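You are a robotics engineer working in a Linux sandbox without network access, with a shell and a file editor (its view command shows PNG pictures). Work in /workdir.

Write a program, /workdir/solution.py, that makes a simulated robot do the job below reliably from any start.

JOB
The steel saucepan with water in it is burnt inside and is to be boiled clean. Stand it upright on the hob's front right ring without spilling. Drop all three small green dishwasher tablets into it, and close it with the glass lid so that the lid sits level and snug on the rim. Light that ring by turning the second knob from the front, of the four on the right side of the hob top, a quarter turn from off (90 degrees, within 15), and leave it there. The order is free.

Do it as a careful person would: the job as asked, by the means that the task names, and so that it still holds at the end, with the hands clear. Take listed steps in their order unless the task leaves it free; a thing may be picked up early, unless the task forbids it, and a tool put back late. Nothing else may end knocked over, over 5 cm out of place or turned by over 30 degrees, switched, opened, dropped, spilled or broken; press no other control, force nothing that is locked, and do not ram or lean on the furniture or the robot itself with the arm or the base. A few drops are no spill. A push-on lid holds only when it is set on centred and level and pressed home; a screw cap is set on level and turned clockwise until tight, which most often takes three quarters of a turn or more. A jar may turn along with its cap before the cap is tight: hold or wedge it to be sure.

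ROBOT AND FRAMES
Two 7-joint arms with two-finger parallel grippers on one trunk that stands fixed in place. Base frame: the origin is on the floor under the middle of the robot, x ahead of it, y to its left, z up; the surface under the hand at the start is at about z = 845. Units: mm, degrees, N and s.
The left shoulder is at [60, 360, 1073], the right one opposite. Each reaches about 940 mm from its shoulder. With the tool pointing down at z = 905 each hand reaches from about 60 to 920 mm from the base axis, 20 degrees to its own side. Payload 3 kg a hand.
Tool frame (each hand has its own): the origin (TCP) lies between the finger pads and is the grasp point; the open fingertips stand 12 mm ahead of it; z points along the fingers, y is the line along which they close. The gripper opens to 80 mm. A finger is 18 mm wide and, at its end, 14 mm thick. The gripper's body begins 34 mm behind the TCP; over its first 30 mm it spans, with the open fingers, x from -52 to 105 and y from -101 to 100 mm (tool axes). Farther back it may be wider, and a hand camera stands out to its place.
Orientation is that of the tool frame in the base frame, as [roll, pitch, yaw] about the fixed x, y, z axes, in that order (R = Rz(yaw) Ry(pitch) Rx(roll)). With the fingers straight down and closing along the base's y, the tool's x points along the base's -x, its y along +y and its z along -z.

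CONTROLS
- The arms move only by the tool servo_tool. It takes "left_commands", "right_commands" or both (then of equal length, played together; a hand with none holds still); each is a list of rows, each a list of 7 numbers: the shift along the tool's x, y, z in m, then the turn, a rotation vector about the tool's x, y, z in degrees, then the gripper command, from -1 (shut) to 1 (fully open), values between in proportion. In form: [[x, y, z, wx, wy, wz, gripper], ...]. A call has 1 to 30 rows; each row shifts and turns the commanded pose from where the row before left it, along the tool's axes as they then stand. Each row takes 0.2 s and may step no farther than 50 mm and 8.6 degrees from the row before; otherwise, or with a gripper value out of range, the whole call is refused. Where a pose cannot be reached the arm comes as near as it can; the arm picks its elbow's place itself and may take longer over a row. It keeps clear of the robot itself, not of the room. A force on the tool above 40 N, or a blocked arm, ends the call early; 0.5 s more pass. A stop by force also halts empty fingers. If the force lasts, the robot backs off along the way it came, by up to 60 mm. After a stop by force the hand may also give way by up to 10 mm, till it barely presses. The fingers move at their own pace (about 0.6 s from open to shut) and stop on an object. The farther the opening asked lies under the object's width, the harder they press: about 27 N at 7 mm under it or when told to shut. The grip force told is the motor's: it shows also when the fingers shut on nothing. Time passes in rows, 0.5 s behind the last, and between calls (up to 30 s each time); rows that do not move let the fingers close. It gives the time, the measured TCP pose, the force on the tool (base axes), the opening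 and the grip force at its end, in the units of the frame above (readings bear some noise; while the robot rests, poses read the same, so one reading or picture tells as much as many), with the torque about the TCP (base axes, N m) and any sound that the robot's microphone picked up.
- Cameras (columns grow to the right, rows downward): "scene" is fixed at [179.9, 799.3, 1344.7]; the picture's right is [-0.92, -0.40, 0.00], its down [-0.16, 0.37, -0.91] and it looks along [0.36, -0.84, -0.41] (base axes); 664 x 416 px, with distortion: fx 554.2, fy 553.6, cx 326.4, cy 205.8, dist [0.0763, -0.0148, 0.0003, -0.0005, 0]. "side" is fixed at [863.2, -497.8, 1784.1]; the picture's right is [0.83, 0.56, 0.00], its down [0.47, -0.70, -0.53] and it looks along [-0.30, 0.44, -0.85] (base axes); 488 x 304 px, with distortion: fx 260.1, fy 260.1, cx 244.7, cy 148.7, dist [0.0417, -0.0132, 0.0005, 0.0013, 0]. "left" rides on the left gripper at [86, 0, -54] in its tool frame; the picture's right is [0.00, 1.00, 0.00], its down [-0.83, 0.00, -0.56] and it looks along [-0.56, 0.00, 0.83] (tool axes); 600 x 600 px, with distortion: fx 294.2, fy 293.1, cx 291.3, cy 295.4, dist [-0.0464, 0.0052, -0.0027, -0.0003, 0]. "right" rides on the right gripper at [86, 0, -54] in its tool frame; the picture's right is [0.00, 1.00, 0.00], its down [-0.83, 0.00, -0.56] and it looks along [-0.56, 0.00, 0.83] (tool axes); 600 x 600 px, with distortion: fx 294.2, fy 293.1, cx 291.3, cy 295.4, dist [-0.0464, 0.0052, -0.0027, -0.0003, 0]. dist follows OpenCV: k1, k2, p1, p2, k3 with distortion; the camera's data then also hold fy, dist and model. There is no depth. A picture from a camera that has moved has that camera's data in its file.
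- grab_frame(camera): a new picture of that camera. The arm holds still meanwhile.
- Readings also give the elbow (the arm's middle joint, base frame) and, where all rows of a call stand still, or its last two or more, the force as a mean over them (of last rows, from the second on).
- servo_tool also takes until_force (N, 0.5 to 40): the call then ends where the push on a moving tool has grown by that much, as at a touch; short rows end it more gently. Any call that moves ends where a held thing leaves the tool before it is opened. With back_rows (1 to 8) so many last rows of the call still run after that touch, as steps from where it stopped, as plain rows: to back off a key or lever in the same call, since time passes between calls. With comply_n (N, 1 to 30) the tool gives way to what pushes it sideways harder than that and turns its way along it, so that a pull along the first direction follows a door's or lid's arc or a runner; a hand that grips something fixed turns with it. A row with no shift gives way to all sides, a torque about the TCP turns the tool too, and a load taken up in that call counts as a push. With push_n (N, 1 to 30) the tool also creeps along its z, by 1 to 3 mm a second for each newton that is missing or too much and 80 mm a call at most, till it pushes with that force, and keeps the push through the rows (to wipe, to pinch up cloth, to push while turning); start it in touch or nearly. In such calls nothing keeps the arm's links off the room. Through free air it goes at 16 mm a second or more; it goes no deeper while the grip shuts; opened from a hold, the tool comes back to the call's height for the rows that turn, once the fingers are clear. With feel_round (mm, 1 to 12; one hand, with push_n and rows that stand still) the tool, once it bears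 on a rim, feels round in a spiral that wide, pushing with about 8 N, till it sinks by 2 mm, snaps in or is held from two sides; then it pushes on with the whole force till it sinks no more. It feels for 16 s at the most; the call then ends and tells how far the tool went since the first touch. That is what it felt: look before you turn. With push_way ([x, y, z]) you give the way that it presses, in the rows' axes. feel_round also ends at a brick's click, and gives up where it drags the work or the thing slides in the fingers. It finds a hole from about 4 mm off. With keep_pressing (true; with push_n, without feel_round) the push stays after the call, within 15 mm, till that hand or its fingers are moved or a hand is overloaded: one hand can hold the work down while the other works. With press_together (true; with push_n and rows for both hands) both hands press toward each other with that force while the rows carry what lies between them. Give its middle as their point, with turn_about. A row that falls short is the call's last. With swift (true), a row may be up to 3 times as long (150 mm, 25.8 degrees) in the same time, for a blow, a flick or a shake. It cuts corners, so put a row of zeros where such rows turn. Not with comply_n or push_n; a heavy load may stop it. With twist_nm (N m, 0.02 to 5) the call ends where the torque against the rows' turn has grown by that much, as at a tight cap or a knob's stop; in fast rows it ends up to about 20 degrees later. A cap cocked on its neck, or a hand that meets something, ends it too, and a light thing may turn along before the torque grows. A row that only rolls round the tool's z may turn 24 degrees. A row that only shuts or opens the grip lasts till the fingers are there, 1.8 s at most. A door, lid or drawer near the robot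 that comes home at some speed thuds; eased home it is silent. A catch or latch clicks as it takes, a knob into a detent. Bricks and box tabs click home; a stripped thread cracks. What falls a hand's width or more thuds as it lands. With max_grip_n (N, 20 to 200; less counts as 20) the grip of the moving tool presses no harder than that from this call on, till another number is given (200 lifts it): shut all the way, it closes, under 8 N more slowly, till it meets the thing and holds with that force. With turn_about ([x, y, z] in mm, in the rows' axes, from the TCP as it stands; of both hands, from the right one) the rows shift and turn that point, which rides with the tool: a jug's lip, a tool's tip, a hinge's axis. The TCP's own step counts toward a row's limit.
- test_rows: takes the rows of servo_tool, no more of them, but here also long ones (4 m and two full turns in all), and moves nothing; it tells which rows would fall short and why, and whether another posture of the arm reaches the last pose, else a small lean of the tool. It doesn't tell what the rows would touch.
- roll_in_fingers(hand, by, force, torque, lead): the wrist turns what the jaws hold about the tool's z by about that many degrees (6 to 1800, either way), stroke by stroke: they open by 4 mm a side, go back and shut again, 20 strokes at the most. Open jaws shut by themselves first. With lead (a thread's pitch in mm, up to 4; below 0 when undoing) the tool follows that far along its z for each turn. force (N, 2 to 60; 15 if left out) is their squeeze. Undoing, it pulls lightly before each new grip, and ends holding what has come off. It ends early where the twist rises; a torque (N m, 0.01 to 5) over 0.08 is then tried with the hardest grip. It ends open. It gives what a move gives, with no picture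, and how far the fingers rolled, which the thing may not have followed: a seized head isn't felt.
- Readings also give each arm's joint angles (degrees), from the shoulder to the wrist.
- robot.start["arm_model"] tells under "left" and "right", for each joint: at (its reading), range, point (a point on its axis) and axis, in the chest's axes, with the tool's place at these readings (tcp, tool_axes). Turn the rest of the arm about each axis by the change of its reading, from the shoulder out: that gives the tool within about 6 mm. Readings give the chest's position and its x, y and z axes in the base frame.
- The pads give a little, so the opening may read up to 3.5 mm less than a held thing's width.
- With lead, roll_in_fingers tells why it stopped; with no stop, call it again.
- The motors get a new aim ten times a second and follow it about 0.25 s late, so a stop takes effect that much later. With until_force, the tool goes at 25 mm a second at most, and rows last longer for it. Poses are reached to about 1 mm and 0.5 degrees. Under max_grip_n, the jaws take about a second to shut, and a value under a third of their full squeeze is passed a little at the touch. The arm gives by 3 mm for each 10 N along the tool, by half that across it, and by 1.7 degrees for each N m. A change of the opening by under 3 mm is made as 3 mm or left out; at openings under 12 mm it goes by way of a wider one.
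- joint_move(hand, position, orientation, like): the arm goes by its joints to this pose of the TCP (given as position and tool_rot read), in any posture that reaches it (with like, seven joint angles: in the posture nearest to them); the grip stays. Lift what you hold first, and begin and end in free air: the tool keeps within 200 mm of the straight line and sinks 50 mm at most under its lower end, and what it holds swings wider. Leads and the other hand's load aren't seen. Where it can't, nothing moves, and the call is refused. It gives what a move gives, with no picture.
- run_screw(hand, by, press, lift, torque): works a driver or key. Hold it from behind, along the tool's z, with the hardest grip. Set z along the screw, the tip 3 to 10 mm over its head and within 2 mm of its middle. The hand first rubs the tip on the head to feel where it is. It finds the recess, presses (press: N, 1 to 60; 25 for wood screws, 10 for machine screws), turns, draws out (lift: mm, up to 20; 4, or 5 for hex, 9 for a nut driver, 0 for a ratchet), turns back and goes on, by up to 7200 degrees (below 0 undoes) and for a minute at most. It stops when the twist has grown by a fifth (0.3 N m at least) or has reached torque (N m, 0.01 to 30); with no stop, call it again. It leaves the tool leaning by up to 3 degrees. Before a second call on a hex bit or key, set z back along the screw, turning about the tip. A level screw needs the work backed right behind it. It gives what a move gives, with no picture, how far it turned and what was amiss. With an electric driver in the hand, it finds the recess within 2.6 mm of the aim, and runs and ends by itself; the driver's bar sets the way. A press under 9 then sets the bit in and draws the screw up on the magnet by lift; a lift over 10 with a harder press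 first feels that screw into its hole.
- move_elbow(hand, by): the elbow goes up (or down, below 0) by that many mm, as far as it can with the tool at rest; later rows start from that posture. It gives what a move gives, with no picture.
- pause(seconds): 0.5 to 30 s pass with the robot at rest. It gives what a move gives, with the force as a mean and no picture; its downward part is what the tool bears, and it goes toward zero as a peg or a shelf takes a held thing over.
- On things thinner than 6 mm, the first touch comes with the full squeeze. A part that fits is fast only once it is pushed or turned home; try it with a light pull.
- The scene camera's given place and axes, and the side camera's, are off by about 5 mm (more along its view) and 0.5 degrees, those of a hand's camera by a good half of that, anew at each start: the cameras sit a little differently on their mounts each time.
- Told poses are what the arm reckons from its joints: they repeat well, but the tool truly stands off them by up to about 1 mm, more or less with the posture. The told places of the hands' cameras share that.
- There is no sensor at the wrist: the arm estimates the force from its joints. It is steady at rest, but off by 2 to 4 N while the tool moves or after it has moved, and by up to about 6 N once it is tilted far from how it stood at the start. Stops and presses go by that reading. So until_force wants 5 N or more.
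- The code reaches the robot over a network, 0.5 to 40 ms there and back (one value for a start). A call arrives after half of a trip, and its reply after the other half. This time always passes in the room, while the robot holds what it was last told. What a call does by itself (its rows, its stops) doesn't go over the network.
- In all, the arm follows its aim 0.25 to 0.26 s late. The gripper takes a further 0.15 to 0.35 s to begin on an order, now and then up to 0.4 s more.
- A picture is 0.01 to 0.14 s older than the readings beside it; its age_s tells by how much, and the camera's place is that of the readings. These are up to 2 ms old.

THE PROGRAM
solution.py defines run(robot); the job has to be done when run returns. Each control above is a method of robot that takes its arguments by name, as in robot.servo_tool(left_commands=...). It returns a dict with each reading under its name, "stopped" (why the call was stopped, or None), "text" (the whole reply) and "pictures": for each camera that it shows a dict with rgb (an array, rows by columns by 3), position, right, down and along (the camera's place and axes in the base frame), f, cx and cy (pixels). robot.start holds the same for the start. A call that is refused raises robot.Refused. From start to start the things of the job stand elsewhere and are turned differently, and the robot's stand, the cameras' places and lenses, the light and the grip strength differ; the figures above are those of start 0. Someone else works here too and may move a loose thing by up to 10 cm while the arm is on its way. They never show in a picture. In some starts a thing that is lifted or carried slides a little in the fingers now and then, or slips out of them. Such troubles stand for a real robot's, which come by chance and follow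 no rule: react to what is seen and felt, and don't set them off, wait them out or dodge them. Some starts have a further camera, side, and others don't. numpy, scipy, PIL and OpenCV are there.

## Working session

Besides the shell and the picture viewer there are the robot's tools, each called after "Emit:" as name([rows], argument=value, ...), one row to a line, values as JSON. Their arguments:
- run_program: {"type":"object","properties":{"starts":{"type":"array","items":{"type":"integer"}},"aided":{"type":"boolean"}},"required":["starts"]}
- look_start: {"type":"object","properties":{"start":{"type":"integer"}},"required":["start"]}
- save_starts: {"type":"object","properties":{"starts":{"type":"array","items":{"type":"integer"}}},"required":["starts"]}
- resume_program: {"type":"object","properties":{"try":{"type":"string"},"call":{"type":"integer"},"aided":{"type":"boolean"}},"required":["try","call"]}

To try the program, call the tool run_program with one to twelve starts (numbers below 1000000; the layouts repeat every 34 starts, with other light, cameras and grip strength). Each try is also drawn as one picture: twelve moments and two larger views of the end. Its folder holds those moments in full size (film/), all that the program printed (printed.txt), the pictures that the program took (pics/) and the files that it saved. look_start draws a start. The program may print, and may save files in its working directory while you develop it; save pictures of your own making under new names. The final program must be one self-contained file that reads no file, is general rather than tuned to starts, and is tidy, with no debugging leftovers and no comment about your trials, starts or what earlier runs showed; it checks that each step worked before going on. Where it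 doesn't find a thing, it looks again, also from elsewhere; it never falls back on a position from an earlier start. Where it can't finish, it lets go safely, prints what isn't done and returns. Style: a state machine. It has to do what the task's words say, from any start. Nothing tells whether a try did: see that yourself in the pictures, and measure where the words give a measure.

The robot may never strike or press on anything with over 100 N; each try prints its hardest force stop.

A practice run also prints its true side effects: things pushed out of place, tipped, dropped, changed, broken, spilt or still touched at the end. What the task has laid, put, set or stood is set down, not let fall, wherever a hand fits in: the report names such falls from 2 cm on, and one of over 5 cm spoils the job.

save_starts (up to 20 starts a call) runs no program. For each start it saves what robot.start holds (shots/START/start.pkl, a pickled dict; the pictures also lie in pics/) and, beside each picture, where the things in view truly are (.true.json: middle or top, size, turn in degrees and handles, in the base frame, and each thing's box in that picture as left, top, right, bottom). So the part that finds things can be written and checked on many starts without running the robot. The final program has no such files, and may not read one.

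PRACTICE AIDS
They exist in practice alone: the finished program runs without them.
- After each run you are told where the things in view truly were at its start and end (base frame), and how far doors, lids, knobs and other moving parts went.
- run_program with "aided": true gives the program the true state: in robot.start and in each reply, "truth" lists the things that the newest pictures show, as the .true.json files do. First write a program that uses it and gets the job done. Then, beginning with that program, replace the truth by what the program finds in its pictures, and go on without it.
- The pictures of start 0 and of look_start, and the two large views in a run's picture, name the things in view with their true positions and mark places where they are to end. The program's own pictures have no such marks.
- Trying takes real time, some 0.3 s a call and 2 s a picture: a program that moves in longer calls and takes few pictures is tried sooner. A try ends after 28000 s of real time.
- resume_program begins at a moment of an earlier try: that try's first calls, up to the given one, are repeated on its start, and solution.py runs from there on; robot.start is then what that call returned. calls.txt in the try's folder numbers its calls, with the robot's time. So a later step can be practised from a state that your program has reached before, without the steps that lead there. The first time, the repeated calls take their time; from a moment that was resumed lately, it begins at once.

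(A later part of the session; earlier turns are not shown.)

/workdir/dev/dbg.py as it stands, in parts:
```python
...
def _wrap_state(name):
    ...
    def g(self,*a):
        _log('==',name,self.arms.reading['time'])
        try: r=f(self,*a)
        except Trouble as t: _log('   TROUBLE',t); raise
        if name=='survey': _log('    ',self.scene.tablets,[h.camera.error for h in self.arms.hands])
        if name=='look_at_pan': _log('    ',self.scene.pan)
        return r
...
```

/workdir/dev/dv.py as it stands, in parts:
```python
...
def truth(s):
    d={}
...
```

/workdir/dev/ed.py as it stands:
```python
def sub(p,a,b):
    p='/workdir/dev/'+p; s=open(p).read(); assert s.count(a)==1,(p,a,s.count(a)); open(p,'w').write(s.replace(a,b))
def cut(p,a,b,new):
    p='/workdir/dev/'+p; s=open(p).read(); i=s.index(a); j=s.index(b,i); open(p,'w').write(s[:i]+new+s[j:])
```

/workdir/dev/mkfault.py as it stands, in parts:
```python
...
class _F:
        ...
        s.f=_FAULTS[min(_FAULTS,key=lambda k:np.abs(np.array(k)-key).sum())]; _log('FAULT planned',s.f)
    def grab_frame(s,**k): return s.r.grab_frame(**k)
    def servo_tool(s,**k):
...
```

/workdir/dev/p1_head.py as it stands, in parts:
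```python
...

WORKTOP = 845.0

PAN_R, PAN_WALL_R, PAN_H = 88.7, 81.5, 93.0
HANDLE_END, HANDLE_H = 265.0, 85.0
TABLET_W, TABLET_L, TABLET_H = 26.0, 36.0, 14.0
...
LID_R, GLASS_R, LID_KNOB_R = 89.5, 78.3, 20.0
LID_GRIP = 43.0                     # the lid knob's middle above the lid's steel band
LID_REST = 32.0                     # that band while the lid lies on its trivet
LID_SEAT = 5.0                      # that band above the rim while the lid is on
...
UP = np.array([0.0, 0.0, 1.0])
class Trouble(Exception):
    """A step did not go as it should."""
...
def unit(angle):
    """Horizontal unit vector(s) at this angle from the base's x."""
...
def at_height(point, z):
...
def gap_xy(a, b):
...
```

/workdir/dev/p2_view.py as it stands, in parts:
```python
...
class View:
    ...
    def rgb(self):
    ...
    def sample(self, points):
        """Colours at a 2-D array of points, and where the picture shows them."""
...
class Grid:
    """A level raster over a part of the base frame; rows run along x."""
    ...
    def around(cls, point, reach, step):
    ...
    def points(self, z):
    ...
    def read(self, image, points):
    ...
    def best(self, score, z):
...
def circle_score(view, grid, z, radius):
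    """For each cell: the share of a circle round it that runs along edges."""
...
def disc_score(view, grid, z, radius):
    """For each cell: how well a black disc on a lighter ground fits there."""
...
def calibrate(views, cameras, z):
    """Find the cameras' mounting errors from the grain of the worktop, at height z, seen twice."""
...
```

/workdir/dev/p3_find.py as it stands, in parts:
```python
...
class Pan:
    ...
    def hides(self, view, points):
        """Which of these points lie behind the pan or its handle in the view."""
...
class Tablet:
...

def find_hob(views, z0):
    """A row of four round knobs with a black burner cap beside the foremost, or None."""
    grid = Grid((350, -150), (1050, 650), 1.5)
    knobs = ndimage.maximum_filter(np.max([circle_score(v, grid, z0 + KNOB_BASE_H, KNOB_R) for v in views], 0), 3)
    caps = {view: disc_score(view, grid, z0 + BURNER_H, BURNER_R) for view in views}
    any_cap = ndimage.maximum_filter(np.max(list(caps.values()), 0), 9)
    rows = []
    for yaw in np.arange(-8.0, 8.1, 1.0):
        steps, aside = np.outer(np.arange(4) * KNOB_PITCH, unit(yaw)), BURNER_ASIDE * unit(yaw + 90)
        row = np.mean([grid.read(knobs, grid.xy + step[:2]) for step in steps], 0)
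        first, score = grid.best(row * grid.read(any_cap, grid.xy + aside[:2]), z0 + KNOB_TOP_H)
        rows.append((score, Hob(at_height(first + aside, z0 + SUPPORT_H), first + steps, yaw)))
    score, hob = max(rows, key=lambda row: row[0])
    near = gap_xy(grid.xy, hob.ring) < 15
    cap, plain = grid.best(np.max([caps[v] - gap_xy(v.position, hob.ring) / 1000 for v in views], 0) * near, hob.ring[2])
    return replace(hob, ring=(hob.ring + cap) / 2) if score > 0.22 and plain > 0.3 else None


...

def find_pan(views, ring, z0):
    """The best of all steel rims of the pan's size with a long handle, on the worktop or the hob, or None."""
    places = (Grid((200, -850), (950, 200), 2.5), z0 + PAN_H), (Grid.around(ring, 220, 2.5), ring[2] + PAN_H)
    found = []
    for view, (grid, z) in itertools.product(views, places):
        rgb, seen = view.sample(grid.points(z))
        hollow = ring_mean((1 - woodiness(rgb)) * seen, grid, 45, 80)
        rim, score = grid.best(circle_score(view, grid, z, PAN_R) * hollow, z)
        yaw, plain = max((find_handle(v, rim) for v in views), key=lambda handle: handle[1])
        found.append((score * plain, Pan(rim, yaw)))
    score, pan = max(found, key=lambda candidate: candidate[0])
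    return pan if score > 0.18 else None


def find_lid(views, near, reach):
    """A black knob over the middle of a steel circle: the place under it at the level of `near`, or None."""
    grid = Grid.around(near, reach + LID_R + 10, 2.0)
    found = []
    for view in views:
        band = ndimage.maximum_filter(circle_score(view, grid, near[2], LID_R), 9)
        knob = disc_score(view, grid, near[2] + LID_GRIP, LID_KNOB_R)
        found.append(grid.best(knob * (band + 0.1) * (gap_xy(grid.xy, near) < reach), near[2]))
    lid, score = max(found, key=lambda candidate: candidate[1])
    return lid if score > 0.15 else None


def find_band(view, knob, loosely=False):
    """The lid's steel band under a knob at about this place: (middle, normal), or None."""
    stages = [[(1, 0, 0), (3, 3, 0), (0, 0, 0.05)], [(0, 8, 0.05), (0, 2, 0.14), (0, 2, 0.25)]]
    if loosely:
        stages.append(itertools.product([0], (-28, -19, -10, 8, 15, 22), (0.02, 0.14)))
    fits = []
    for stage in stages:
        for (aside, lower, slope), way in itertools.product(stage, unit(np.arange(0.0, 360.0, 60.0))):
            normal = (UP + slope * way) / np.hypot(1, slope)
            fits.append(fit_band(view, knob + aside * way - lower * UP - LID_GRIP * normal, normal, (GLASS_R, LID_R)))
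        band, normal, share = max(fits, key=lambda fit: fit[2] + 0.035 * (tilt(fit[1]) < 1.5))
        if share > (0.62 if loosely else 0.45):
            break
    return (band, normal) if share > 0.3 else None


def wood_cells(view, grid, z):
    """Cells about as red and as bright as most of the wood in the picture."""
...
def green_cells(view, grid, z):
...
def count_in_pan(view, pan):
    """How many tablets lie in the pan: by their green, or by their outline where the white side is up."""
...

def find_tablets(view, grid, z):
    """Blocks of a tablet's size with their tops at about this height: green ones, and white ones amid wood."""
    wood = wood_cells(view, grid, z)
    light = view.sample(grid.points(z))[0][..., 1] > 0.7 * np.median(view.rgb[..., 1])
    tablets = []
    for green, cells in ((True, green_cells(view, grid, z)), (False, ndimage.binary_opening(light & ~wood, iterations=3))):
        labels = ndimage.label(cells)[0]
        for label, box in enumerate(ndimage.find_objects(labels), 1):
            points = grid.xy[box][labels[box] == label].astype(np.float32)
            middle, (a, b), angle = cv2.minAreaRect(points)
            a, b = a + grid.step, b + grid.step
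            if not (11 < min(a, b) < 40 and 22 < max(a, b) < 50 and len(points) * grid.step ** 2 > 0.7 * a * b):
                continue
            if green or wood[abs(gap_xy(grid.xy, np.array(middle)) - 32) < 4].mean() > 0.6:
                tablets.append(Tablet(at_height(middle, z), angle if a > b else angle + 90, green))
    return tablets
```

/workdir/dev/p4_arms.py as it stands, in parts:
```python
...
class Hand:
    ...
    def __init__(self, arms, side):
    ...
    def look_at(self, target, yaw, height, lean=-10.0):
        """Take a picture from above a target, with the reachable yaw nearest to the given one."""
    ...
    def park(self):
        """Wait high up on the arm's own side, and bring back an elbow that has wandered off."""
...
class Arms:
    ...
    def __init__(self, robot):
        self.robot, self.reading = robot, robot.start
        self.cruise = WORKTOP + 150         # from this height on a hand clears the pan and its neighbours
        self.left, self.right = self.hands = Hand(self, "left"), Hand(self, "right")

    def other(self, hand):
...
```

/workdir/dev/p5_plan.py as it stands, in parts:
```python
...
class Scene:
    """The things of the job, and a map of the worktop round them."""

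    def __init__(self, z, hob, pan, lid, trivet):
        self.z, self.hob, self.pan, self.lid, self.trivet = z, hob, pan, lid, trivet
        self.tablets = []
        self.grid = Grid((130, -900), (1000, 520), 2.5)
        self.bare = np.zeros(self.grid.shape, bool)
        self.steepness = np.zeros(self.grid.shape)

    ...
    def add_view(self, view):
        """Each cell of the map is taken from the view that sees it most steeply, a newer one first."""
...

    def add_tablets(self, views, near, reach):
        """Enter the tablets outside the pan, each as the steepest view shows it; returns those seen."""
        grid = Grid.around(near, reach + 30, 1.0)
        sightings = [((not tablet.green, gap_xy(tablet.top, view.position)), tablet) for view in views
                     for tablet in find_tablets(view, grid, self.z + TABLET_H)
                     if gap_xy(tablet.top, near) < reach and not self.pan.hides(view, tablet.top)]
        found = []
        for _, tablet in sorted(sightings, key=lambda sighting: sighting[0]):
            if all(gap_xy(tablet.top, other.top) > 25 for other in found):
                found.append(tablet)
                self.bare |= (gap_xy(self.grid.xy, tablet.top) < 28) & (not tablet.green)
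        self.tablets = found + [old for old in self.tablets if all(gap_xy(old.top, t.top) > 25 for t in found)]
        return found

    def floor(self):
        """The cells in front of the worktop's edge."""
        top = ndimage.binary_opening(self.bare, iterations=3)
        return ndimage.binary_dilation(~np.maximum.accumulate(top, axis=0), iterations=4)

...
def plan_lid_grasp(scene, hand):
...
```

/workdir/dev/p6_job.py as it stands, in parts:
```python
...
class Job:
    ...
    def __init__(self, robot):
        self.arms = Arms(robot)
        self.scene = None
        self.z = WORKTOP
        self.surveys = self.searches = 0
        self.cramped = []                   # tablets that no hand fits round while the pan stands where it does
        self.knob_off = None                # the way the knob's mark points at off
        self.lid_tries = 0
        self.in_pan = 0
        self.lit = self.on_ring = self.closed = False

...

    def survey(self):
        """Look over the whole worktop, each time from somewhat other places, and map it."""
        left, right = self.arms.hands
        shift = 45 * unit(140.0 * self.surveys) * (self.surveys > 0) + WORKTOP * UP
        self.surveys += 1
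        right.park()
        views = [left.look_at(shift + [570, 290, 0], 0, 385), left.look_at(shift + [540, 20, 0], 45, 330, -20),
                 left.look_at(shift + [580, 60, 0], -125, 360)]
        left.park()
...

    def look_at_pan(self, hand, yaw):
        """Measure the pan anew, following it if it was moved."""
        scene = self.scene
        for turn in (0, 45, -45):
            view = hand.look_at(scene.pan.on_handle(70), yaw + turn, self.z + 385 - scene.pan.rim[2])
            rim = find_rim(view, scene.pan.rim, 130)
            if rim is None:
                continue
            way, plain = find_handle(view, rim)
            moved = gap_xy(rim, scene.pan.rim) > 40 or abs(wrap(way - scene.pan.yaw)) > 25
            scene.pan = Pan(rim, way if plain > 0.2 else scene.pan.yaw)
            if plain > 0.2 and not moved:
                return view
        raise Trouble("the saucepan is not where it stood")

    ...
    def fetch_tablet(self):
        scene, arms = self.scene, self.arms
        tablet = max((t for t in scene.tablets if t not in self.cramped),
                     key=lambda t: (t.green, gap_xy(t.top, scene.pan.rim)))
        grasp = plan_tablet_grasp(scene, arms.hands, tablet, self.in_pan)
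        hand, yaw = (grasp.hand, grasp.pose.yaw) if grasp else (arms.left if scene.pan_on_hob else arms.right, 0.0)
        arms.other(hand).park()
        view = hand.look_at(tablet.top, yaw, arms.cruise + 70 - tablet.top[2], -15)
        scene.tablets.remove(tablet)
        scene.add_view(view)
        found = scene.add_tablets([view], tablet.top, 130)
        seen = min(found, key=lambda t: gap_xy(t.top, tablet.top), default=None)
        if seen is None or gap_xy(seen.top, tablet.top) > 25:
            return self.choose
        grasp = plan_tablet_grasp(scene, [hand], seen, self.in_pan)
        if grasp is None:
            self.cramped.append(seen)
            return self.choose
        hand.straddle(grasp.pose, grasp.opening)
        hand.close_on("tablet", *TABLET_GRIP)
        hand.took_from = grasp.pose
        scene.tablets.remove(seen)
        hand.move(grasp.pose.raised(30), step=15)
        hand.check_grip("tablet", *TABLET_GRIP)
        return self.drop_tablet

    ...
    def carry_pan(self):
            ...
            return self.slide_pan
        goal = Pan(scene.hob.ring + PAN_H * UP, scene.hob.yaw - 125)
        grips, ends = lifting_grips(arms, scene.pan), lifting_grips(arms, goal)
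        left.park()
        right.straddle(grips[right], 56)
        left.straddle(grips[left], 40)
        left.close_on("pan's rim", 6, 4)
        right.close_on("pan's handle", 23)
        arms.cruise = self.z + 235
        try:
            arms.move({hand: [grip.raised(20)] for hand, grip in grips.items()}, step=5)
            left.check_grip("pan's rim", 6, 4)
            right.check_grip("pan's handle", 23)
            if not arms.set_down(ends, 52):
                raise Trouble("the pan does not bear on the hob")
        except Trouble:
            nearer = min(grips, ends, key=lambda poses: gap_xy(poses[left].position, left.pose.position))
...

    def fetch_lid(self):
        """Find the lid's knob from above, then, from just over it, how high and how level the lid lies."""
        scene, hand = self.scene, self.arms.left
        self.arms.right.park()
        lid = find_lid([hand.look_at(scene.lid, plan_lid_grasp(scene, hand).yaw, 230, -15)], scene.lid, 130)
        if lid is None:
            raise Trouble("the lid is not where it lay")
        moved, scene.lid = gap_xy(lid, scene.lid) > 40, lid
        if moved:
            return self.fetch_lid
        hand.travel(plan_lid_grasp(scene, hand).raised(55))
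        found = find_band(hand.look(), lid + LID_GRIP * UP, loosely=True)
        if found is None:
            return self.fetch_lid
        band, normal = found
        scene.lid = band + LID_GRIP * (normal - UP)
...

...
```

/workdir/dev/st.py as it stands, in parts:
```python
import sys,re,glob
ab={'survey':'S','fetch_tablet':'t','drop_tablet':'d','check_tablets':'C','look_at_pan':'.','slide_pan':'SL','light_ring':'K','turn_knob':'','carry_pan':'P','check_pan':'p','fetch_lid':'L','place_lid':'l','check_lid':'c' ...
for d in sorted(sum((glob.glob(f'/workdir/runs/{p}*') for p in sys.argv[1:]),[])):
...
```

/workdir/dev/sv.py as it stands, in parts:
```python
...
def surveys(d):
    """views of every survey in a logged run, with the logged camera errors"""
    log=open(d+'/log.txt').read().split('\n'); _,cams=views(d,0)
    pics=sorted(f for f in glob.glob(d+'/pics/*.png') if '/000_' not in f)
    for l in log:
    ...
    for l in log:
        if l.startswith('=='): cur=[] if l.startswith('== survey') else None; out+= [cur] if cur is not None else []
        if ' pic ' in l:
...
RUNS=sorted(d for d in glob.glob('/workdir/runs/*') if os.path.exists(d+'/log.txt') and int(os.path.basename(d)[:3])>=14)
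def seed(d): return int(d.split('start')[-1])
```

```bash
cd /workdir/dev; python3 - <<'E'
from ed import *
s=open('p3_find.py').read(); s=s[:s.index('def find_tablets')]+'''def find_tablets(view, grid, z, green):
    """Blocks of a tablet's size with their tops at about this height: green ones, or else white ones amid wood."""
    cells = greens = green_cells(view, grid, z)
    if not green:
        wood = wood_cells(view, grid, z)
        light = view.sample(grid.points(z))[0][..., 1] > 0.7 * np.median(view.rgb[..., 1])
        cells = ndimage.binary_opening(light & ~wood, iterations=3)
    labels, tablets = ndimage.label(cells)[0], []
    for label, box in enumerate(ndimage.find_objects(labels), 1):
        blob = labels[box] == label
        middle, (a, b), angle = cv2.minAreaRect(grid.xy[box][blob].astype(np.float32))
        a, b, top = a + grid.step, b + grid.step, at_height(middle, z)
        if not (11 < min(a, b) < 40 and 22 < max(a, b) < 50 and blob.sum() * grid.step ** 2 > 0.7 * a * b):
            continue
        if green or (greens[box][blob].mean() < 0.7 and wood[abs(gap_xy(grid.xy, top) - 32) < 4].mean() > 0.6):
            tablets.append(Tablet(top, angle if a > b else angle + 90, green))
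    return tablets


'''
open('p3_find.py','w').write(s)
cut('p5_plan.py','    def add_tablets','    def floor','''    def add_tablets(self, views, near, reach, green):
        """Enter the tablets of one colour outside the pan, each as the steepest view shows it; returns those seen."""
        grid = Grid.around(near, reach + 30, 1.0)
        sightings = [(gap_xy(tablet.top, view.position), tablet) for view in views
                     for tablet in find_tablets(view, grid, self.z + TABLET_H, green)
                     if gap_xy(tablet.top, near) < reach and not self.pan.hides(view, tablet.top)
                     and (green or gap_xy(tablet.top, self.lid) > LID_R)]
        found = []
        for _, tablet in sorted(sightings, key=lambda sighting: sighting[0]):
            if all(gap_xy(tablet.top, other.top) > 25 for other in found):
                found.append(tablet)
                self.bare |= (gap_xy(self.grid.xy, tablet.top) < 28) & (not green)
        self.tablets = found + [old for old in self.tablets if all(gap_xy(old.top, t.top) > 25 for t in found)]
        return found

''')
sub('p6_job.py','scene.add_tablets([view], tablet.top, 130)','scene.add_tablets([view], tablet.top, 130, tablet.green)')
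cut('p6_job.py','    def survey(self):','    def look_at_pan','''    def look_round(self):
        """Pictures of the whole worktop, each time from somewhat other places."""
        left, right = self.arms.hands
        shift = 45 * unit(140.0 * self.surveys) * (self.surveys > 0) + WORKTOP * UP
        self.surveys += 1
        views = []
        for hand, looks in ((left, [(570, 290, 0, 385, -10), (540, 20, 45, 330, -20), (580, 60, -125, 360, -10)]),
                            (right, [(430, -110, 0, 385, -20), (450, -430, 15, 385, -20),
                                     (650, -480, 90, 385, -10), (650, -230, 150, 385, -10)])):
            self.arms.other(hand).park()
            views += [hand.look_at(shift + [x, y, 0], yaw, height, lean) for x, y, yaw, height, lean in looks]
        return views

    def survey(self):
        """Find all things of the job and map the worktop round them."""
        views, old = self.look_round(), self.scene
        if old is None:
            calibrate(views, [hand.camera for hand in self.arms.hands], WORKTOP)
        hob = old.hob if old else find_hob(views)
        if hob is None:
            raise Trouble("the hob is not to be seen")
        places = [(at_height(hob.knobs[1], WORKTOP + LID_REST) + 150 * unit(hob.yaw - 90), 260)]
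        if self.on_ring:
            places.append((old.pan.rim + 2 * LID_SEAT * UP, 130))
        lid = find_lid(views, places)
        if lid is None and old is None:
            raise Trouble("the lid is not to be seen")
        if lid is not None and lid[2] > WORKTOP + PAN_H:
            old.lid = lid
            return self.fetch_lid
        pan = find_pan(views, hob.ring)
        if pan is None:
            raise Trouble("the saucepan is not to be seen")
        scene = self.scene = Scene(hob, pan, old.lid if lid is None else lid, old.trivet if old else lid)
        for view in views:
            scene.add_view(view)
        shown = count_in_pan(min(views, key=lambda view: gap_xy(view.position, pan.rim)), pan)
        for green in (True, False):
            if green or shown + len(scene.tablets) < 3:
                scene.add_tablets(views, hob.ring + 450 * unit(hob.yaw - 95), 480, green)
        self.in_pan = int(np.clip(3 - len(scene.tablets), 0, max(shown, self.in_pan)))
        self.cramped, self.on_ring = [], False
        self.arms.cruise = CRUISE_HIGH if scene.pan_on_hob else CRUISE_LOW
        return self.check_pan if scene.pan_on_hob else self.choose

''')
cut('p3_find.py','def find_lid','def find_band','''def find_lid(views, places):
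    """A black knob over the middle of a steel circle, in any of these places, each (middle, reach).

    Returns the point under the knob at that place's level, or None.
    """
    found = []
    for view, (near, reach) in itertools.product(views, places):
        grid = Grid.around(near, reach + LID_R + 10, 2.0)
        band = ndimage.maximum_filter(circle_score(view, grid, near[2], LID_R), 9)
        knob = disc_score(view, grid, near[2] + LID_GRIP, LID_KNOB_R)
        found.append(grid.best(knob * (band + 0.1) * (gap_xy(grid.xy, near) < reach), near[2]))
    lid, score = max(found, key=lambda candidate: candidate[1])
    return lid if score > 0.15 else None


''')
sub('p6_job.py','''        lid = find_lid([hand.look_at(scene.lid, plan_lid_grasp(scene, hand).yaw, 230, -15)], scene.lid, 130)
''','''        view = hand.look_at(scene.lid, plan_lid_grasp(scene, hand).yaw, 230, -15)
        lid = find_lid([view], [(scene.lid, 130)])
''')
sub('p6_job.py','''        hand.took_from = grasp
''','''        hand.took_from = replace(grasp, position=scene.trivet + LID_GRIP * UP)
''')
# one fixed worktop height
import re
for f in ('p3_find.py','p5_plan.py','p6_job.py'):
    s=open(f).read()
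    s=s.replace('def find_hob(views, z0)','def find_hob(views)').replace('def find_pan(views, ring, z0)','def find_pan(views, ring)')
    s=s.replace('        self.z = WORKTOP\n','').replace('def __init__(self, z, hob','def __init__(self, hob').replace('self.z, self.hob, self.pan, self.lid, self.trivet = z, hob','self.hob, self.pan, self.lid, self.trivet = hob')
    s=s.replace('arms.cruise = self.z + 235','arms.cruise = CRUISE_HIGH')
    s=re.sub(r'\b(z0|self\.z|scene\.z)\b','WORKTOP',s); open(f,'w').write(s)
sub('p4_arms.py','''        self.cruise = WORKTOP + 150         # from this height on a hand clears the pan and its neighbours
''','''        self.cruise = CRUISE_LOW
''')
sub('p1_head.py','''WORKTOP = 845.0
''','''WORKTOP = 845.0
CRUISE_LOW = WORKTOP + 150          # at this z a hand clears the pan on the worktop,
CRUISE_HIGH = WORKTOP + 235         # and at this one the pan on the hob
''')
E
cat > t.py <<'E'
from cp import *
src=open('p3_find.py').read(); i=src.index('def find_lid'); j=src.index('def find_band')
exec(src[i:j].replace('return lid if','return lid.round().tolist(),round(float(score),2) #'))
for d in RUNS:
    n=os.path.basename(d)
    if n not in '020_start10 020_start11 020_start8 020_start9 020_start5 015_start7'.split(): continue
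    T=truth(seed(d)); r=T['ring']
    for V in surveys(d)[-2:]:
        print(n,find_lid(V,[(at_height(r+[81,-323,0],877),260)]),find_lid(V,[(at_height(r,996),130)]))
E
./build.sh; timeout 570 python3 t.py
```

```text
1295 /workdir/solution.py
015_start7 ([656.0, 26.0, 877.0], 0.55) ([570.0, 314.0, 996.0], 0.49)
015_start7 ([652.0, 34.0, 877.0], 0.49) ([544.0, 336.0, 996.0], 0.43)
020_start10 ([792.0, 256.0, 877.0], 0.15) ([656.0, 260.0, 996.0], 0.47)
020_start10 ([736.0, 248.0, 877.0], 0.17) ([656.0, 264.0, 996.0], 0.55)
020_start11 ([652.0, -70.0, 877.0], 0.58) ([552.0, 268.0, 996.0], 0.38)
020_start5 ([652.0, 30.0, 877.0], 0.55) ([538.0, 334.0, 996.0], 0.44)
020_start5 ([654.0, 32.0, 877.0], 0.56) ([564.0, 474.0, 996.0], 0.27)
020_start8 ([700.0, -24.0, 877.0], 0.52) ([566.0, 308.0, 996.0], 0.4)
020_start8 ([700.0, -24.0, 877.0], 0.54) ([712.0, 276.0, 996.0], 0.21)
020_start9 ([654.0, -24.0, 877.0], 0.57) ([686.0, 276.0, 996.0], 0.19)
020_start9 ([636.0, 14.0, 877.0], 0.58) ([576.0, 238.0, 996.0], 0.31)
```

```bash
cd /workdir/dev; python3 - <<'E'
from ed import *
cut('p3_find.py','def find_lid','def find_band','''def find_lid(views, places):
    """A black knob over the middle of a steel circle, in any of these places, each (middle, reach).

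    Returns the point under the knob, at that place's level, on which the two best views agree, or None.
    """
    found = []
    for near, reach in places:
        grid = Grid.around(near, reach + LID_R + 10, 2.0)
        scores = [disc_score(view, grid, near[2] + LID_GRIP, LID_KNOB_R)
                  * (ndimage.maximum_filter(circle_score(view, grid, near[2], LID_R), 9) + 0.1) for view in views]
        agreed = np.sqrt(np.sort(np.maximum(scores, 0), axis=0)[-2:]).mean(0) ** 2
        found.append(grid.best(agreed * (gap_xy(grid.xy, near) < reach), near[2]))
    lid, score = max(found, key=lambda candidate: candidate[1])
    return lid if score > 0.15 else None


''')
E
cat > t.py <<'E'
from cp import *
src=open('p3_find.py').read(); i=src.index('def find_lid'); j=src.index('def find_band')
exec(src[i:j].replace('return lid if','return (lid-r)[:2].round().tolist(),round(float(score),2) #'))
first=[]
for d in RUNS:
    n=os.path.basename(d)
    if n[:3] not in ('015','019','020'): continue
    T=truth(seed(d)); r=T['ring']; S=surveys(d)
    p,s=find_lid(S[0],[(at_height(r+[81,-323,0],877),260)]); first.append((round(np.hypot(p[0]-57,p[1]+318)),s))
    if n not in '020_start10 020_start11 020_start8 020_start9 020_start5 015_start7'.split(): continue
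    for V in S[-2:]:
        print(n,find_lid(V,[(at_height(r+[81,-323,0],877),260)]),find_lid(V,[(at_height(r,996),130)]))
print(np.min(first,0).tolist(),np.max(first,0).tolist())
E
timeout 570 python3 t.py
```

```text
015_start7 ([64.0, -320.0], 0.54) ([-24.0, -34.0], 0.12)
015_start7 ([62.0, -314.0], 0.47) ([-50.0, -12.0], 0.11)
020_start10 ([-62.0, -140.0], 0.1) ([12.0, -88.0], 0.12)
020_start10 ([-168.0, -308.0], 0.08) ([12.0, -84.0], 0.14)
020_start11 ([58.0, -318.0], 0.53) ([-42.0, 20.0], 0.09)
020_start5 ([62.0, -316.0], 0.53) ([-56.0, -14.0], 0.11)
020_start5 ([62.0, -314.0], 0.53) ([24.0, -128.0], 0.07)
020_start8 ([58.0, -320.0], 0.46) ([-78.0, 10.0], 0.1)
020_start8 ([58.0, -320.0], 0.51) ([68.0, -22.0], 0.05)
020_start9 ([62.0, -316.0], 0.54) ([92.0, -22.0], 0.05)
020_start9 ([44.0, -284.0], 0.54) ([-16.0, -46.0], 0.15)
[1.0, 0.46] [7.0, 0.59]
```

```bash
cd /workdir/dev; python3 - <<'E'
from ed import *
cut('p6_job.py','        places = [(at_height(hob.knobs[1]','        pan = find_pan(views','''        lid = find_lid(views, [(at_height(hob.knobs[1], WORKTOP + LID_REST) + 150 * unit(hob.yaw - 90), 260)])
        if lid is None and self.on_ring:
            return self.search_lid
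        if lid is None and old is None:
            raise Trouble("the lid is not to be seen")
''')
sub('p6_job.py','''    def fetch_lid(self):''','''    def search_lid(self):
        """It is not on the worktop: look for it on the hob and on the pan."""
        scene, hand = self.scene, self.arms.left
        self.arms.right.park()
        on_pan, on_hob = scene.pan.rim + 2 * LID_SEAT * UP, (scene.hob.ring + scene.hob.knobs[1]) / 2 + 20 * UP
        views = [hand.look_at(place, yaw, WORKTOP + 385 - place[2], lean)
                 for place in (on_pan, on_hob) for yaw, lean in ((-60, -20), (0, -10))]
        lid = find_lid(views, [(on_pan, 130), (on_hob, 300)])
        if lid is None:
            raise Trouble("the lid is not to be seen")
        scene.lid = lid
        return self.fetch_lid

    def fetch_lid(self):''')
E
sed -i "s/'finish':'F'/'finish':'F','look_round':'','search_lid':'SRCH'/" st.py
sed -i "s/if name=='survey': _log/if name=='survey' and self.scene: _log/; s/def grab_frame(s,\*\*k): return s.r.grab_frame(\*\*k)/XX/" dbg.py
sed -i "s/    def grab_frame(s,\*\*k): return s.r.grab_frame(\*\*k)/    def __getattr__(s,n): return getattr(s.r,n)/" mkfault.py
sed -i "s/cur=\[\] if l.startswith('== survey') else None; out+= \[cur\] if cur is not None else \[\]/cur=[] if l.startswith(('== survey','== look_round')) else None; out+= [cur] if cur is not None else []/; s#if '/000_' not in f)#if '/000_' not in f and not f.endswith('scene.png'))#" sv.py
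python3 mkfault.py "{1:('drop_tablet',1,None,1,0.45),5:('drop_tablet',2,None,1,0.3),9:('drop_tablet',3,None,1,0.25),12:('drop_tablet',1,None,1,0.4),3:('carry_pan',1,'right',2,0.2),4:('carry_pan',1,'right',2,0.7),10:('place_lid',1,None,1,0.75),11:('place_lid',1,None,1,1.0),13:('place_lid',1,None,1,0.62)}"; python3 -m py_compile ../solution.py
```

```text
1347 /workdir/solution.py
```

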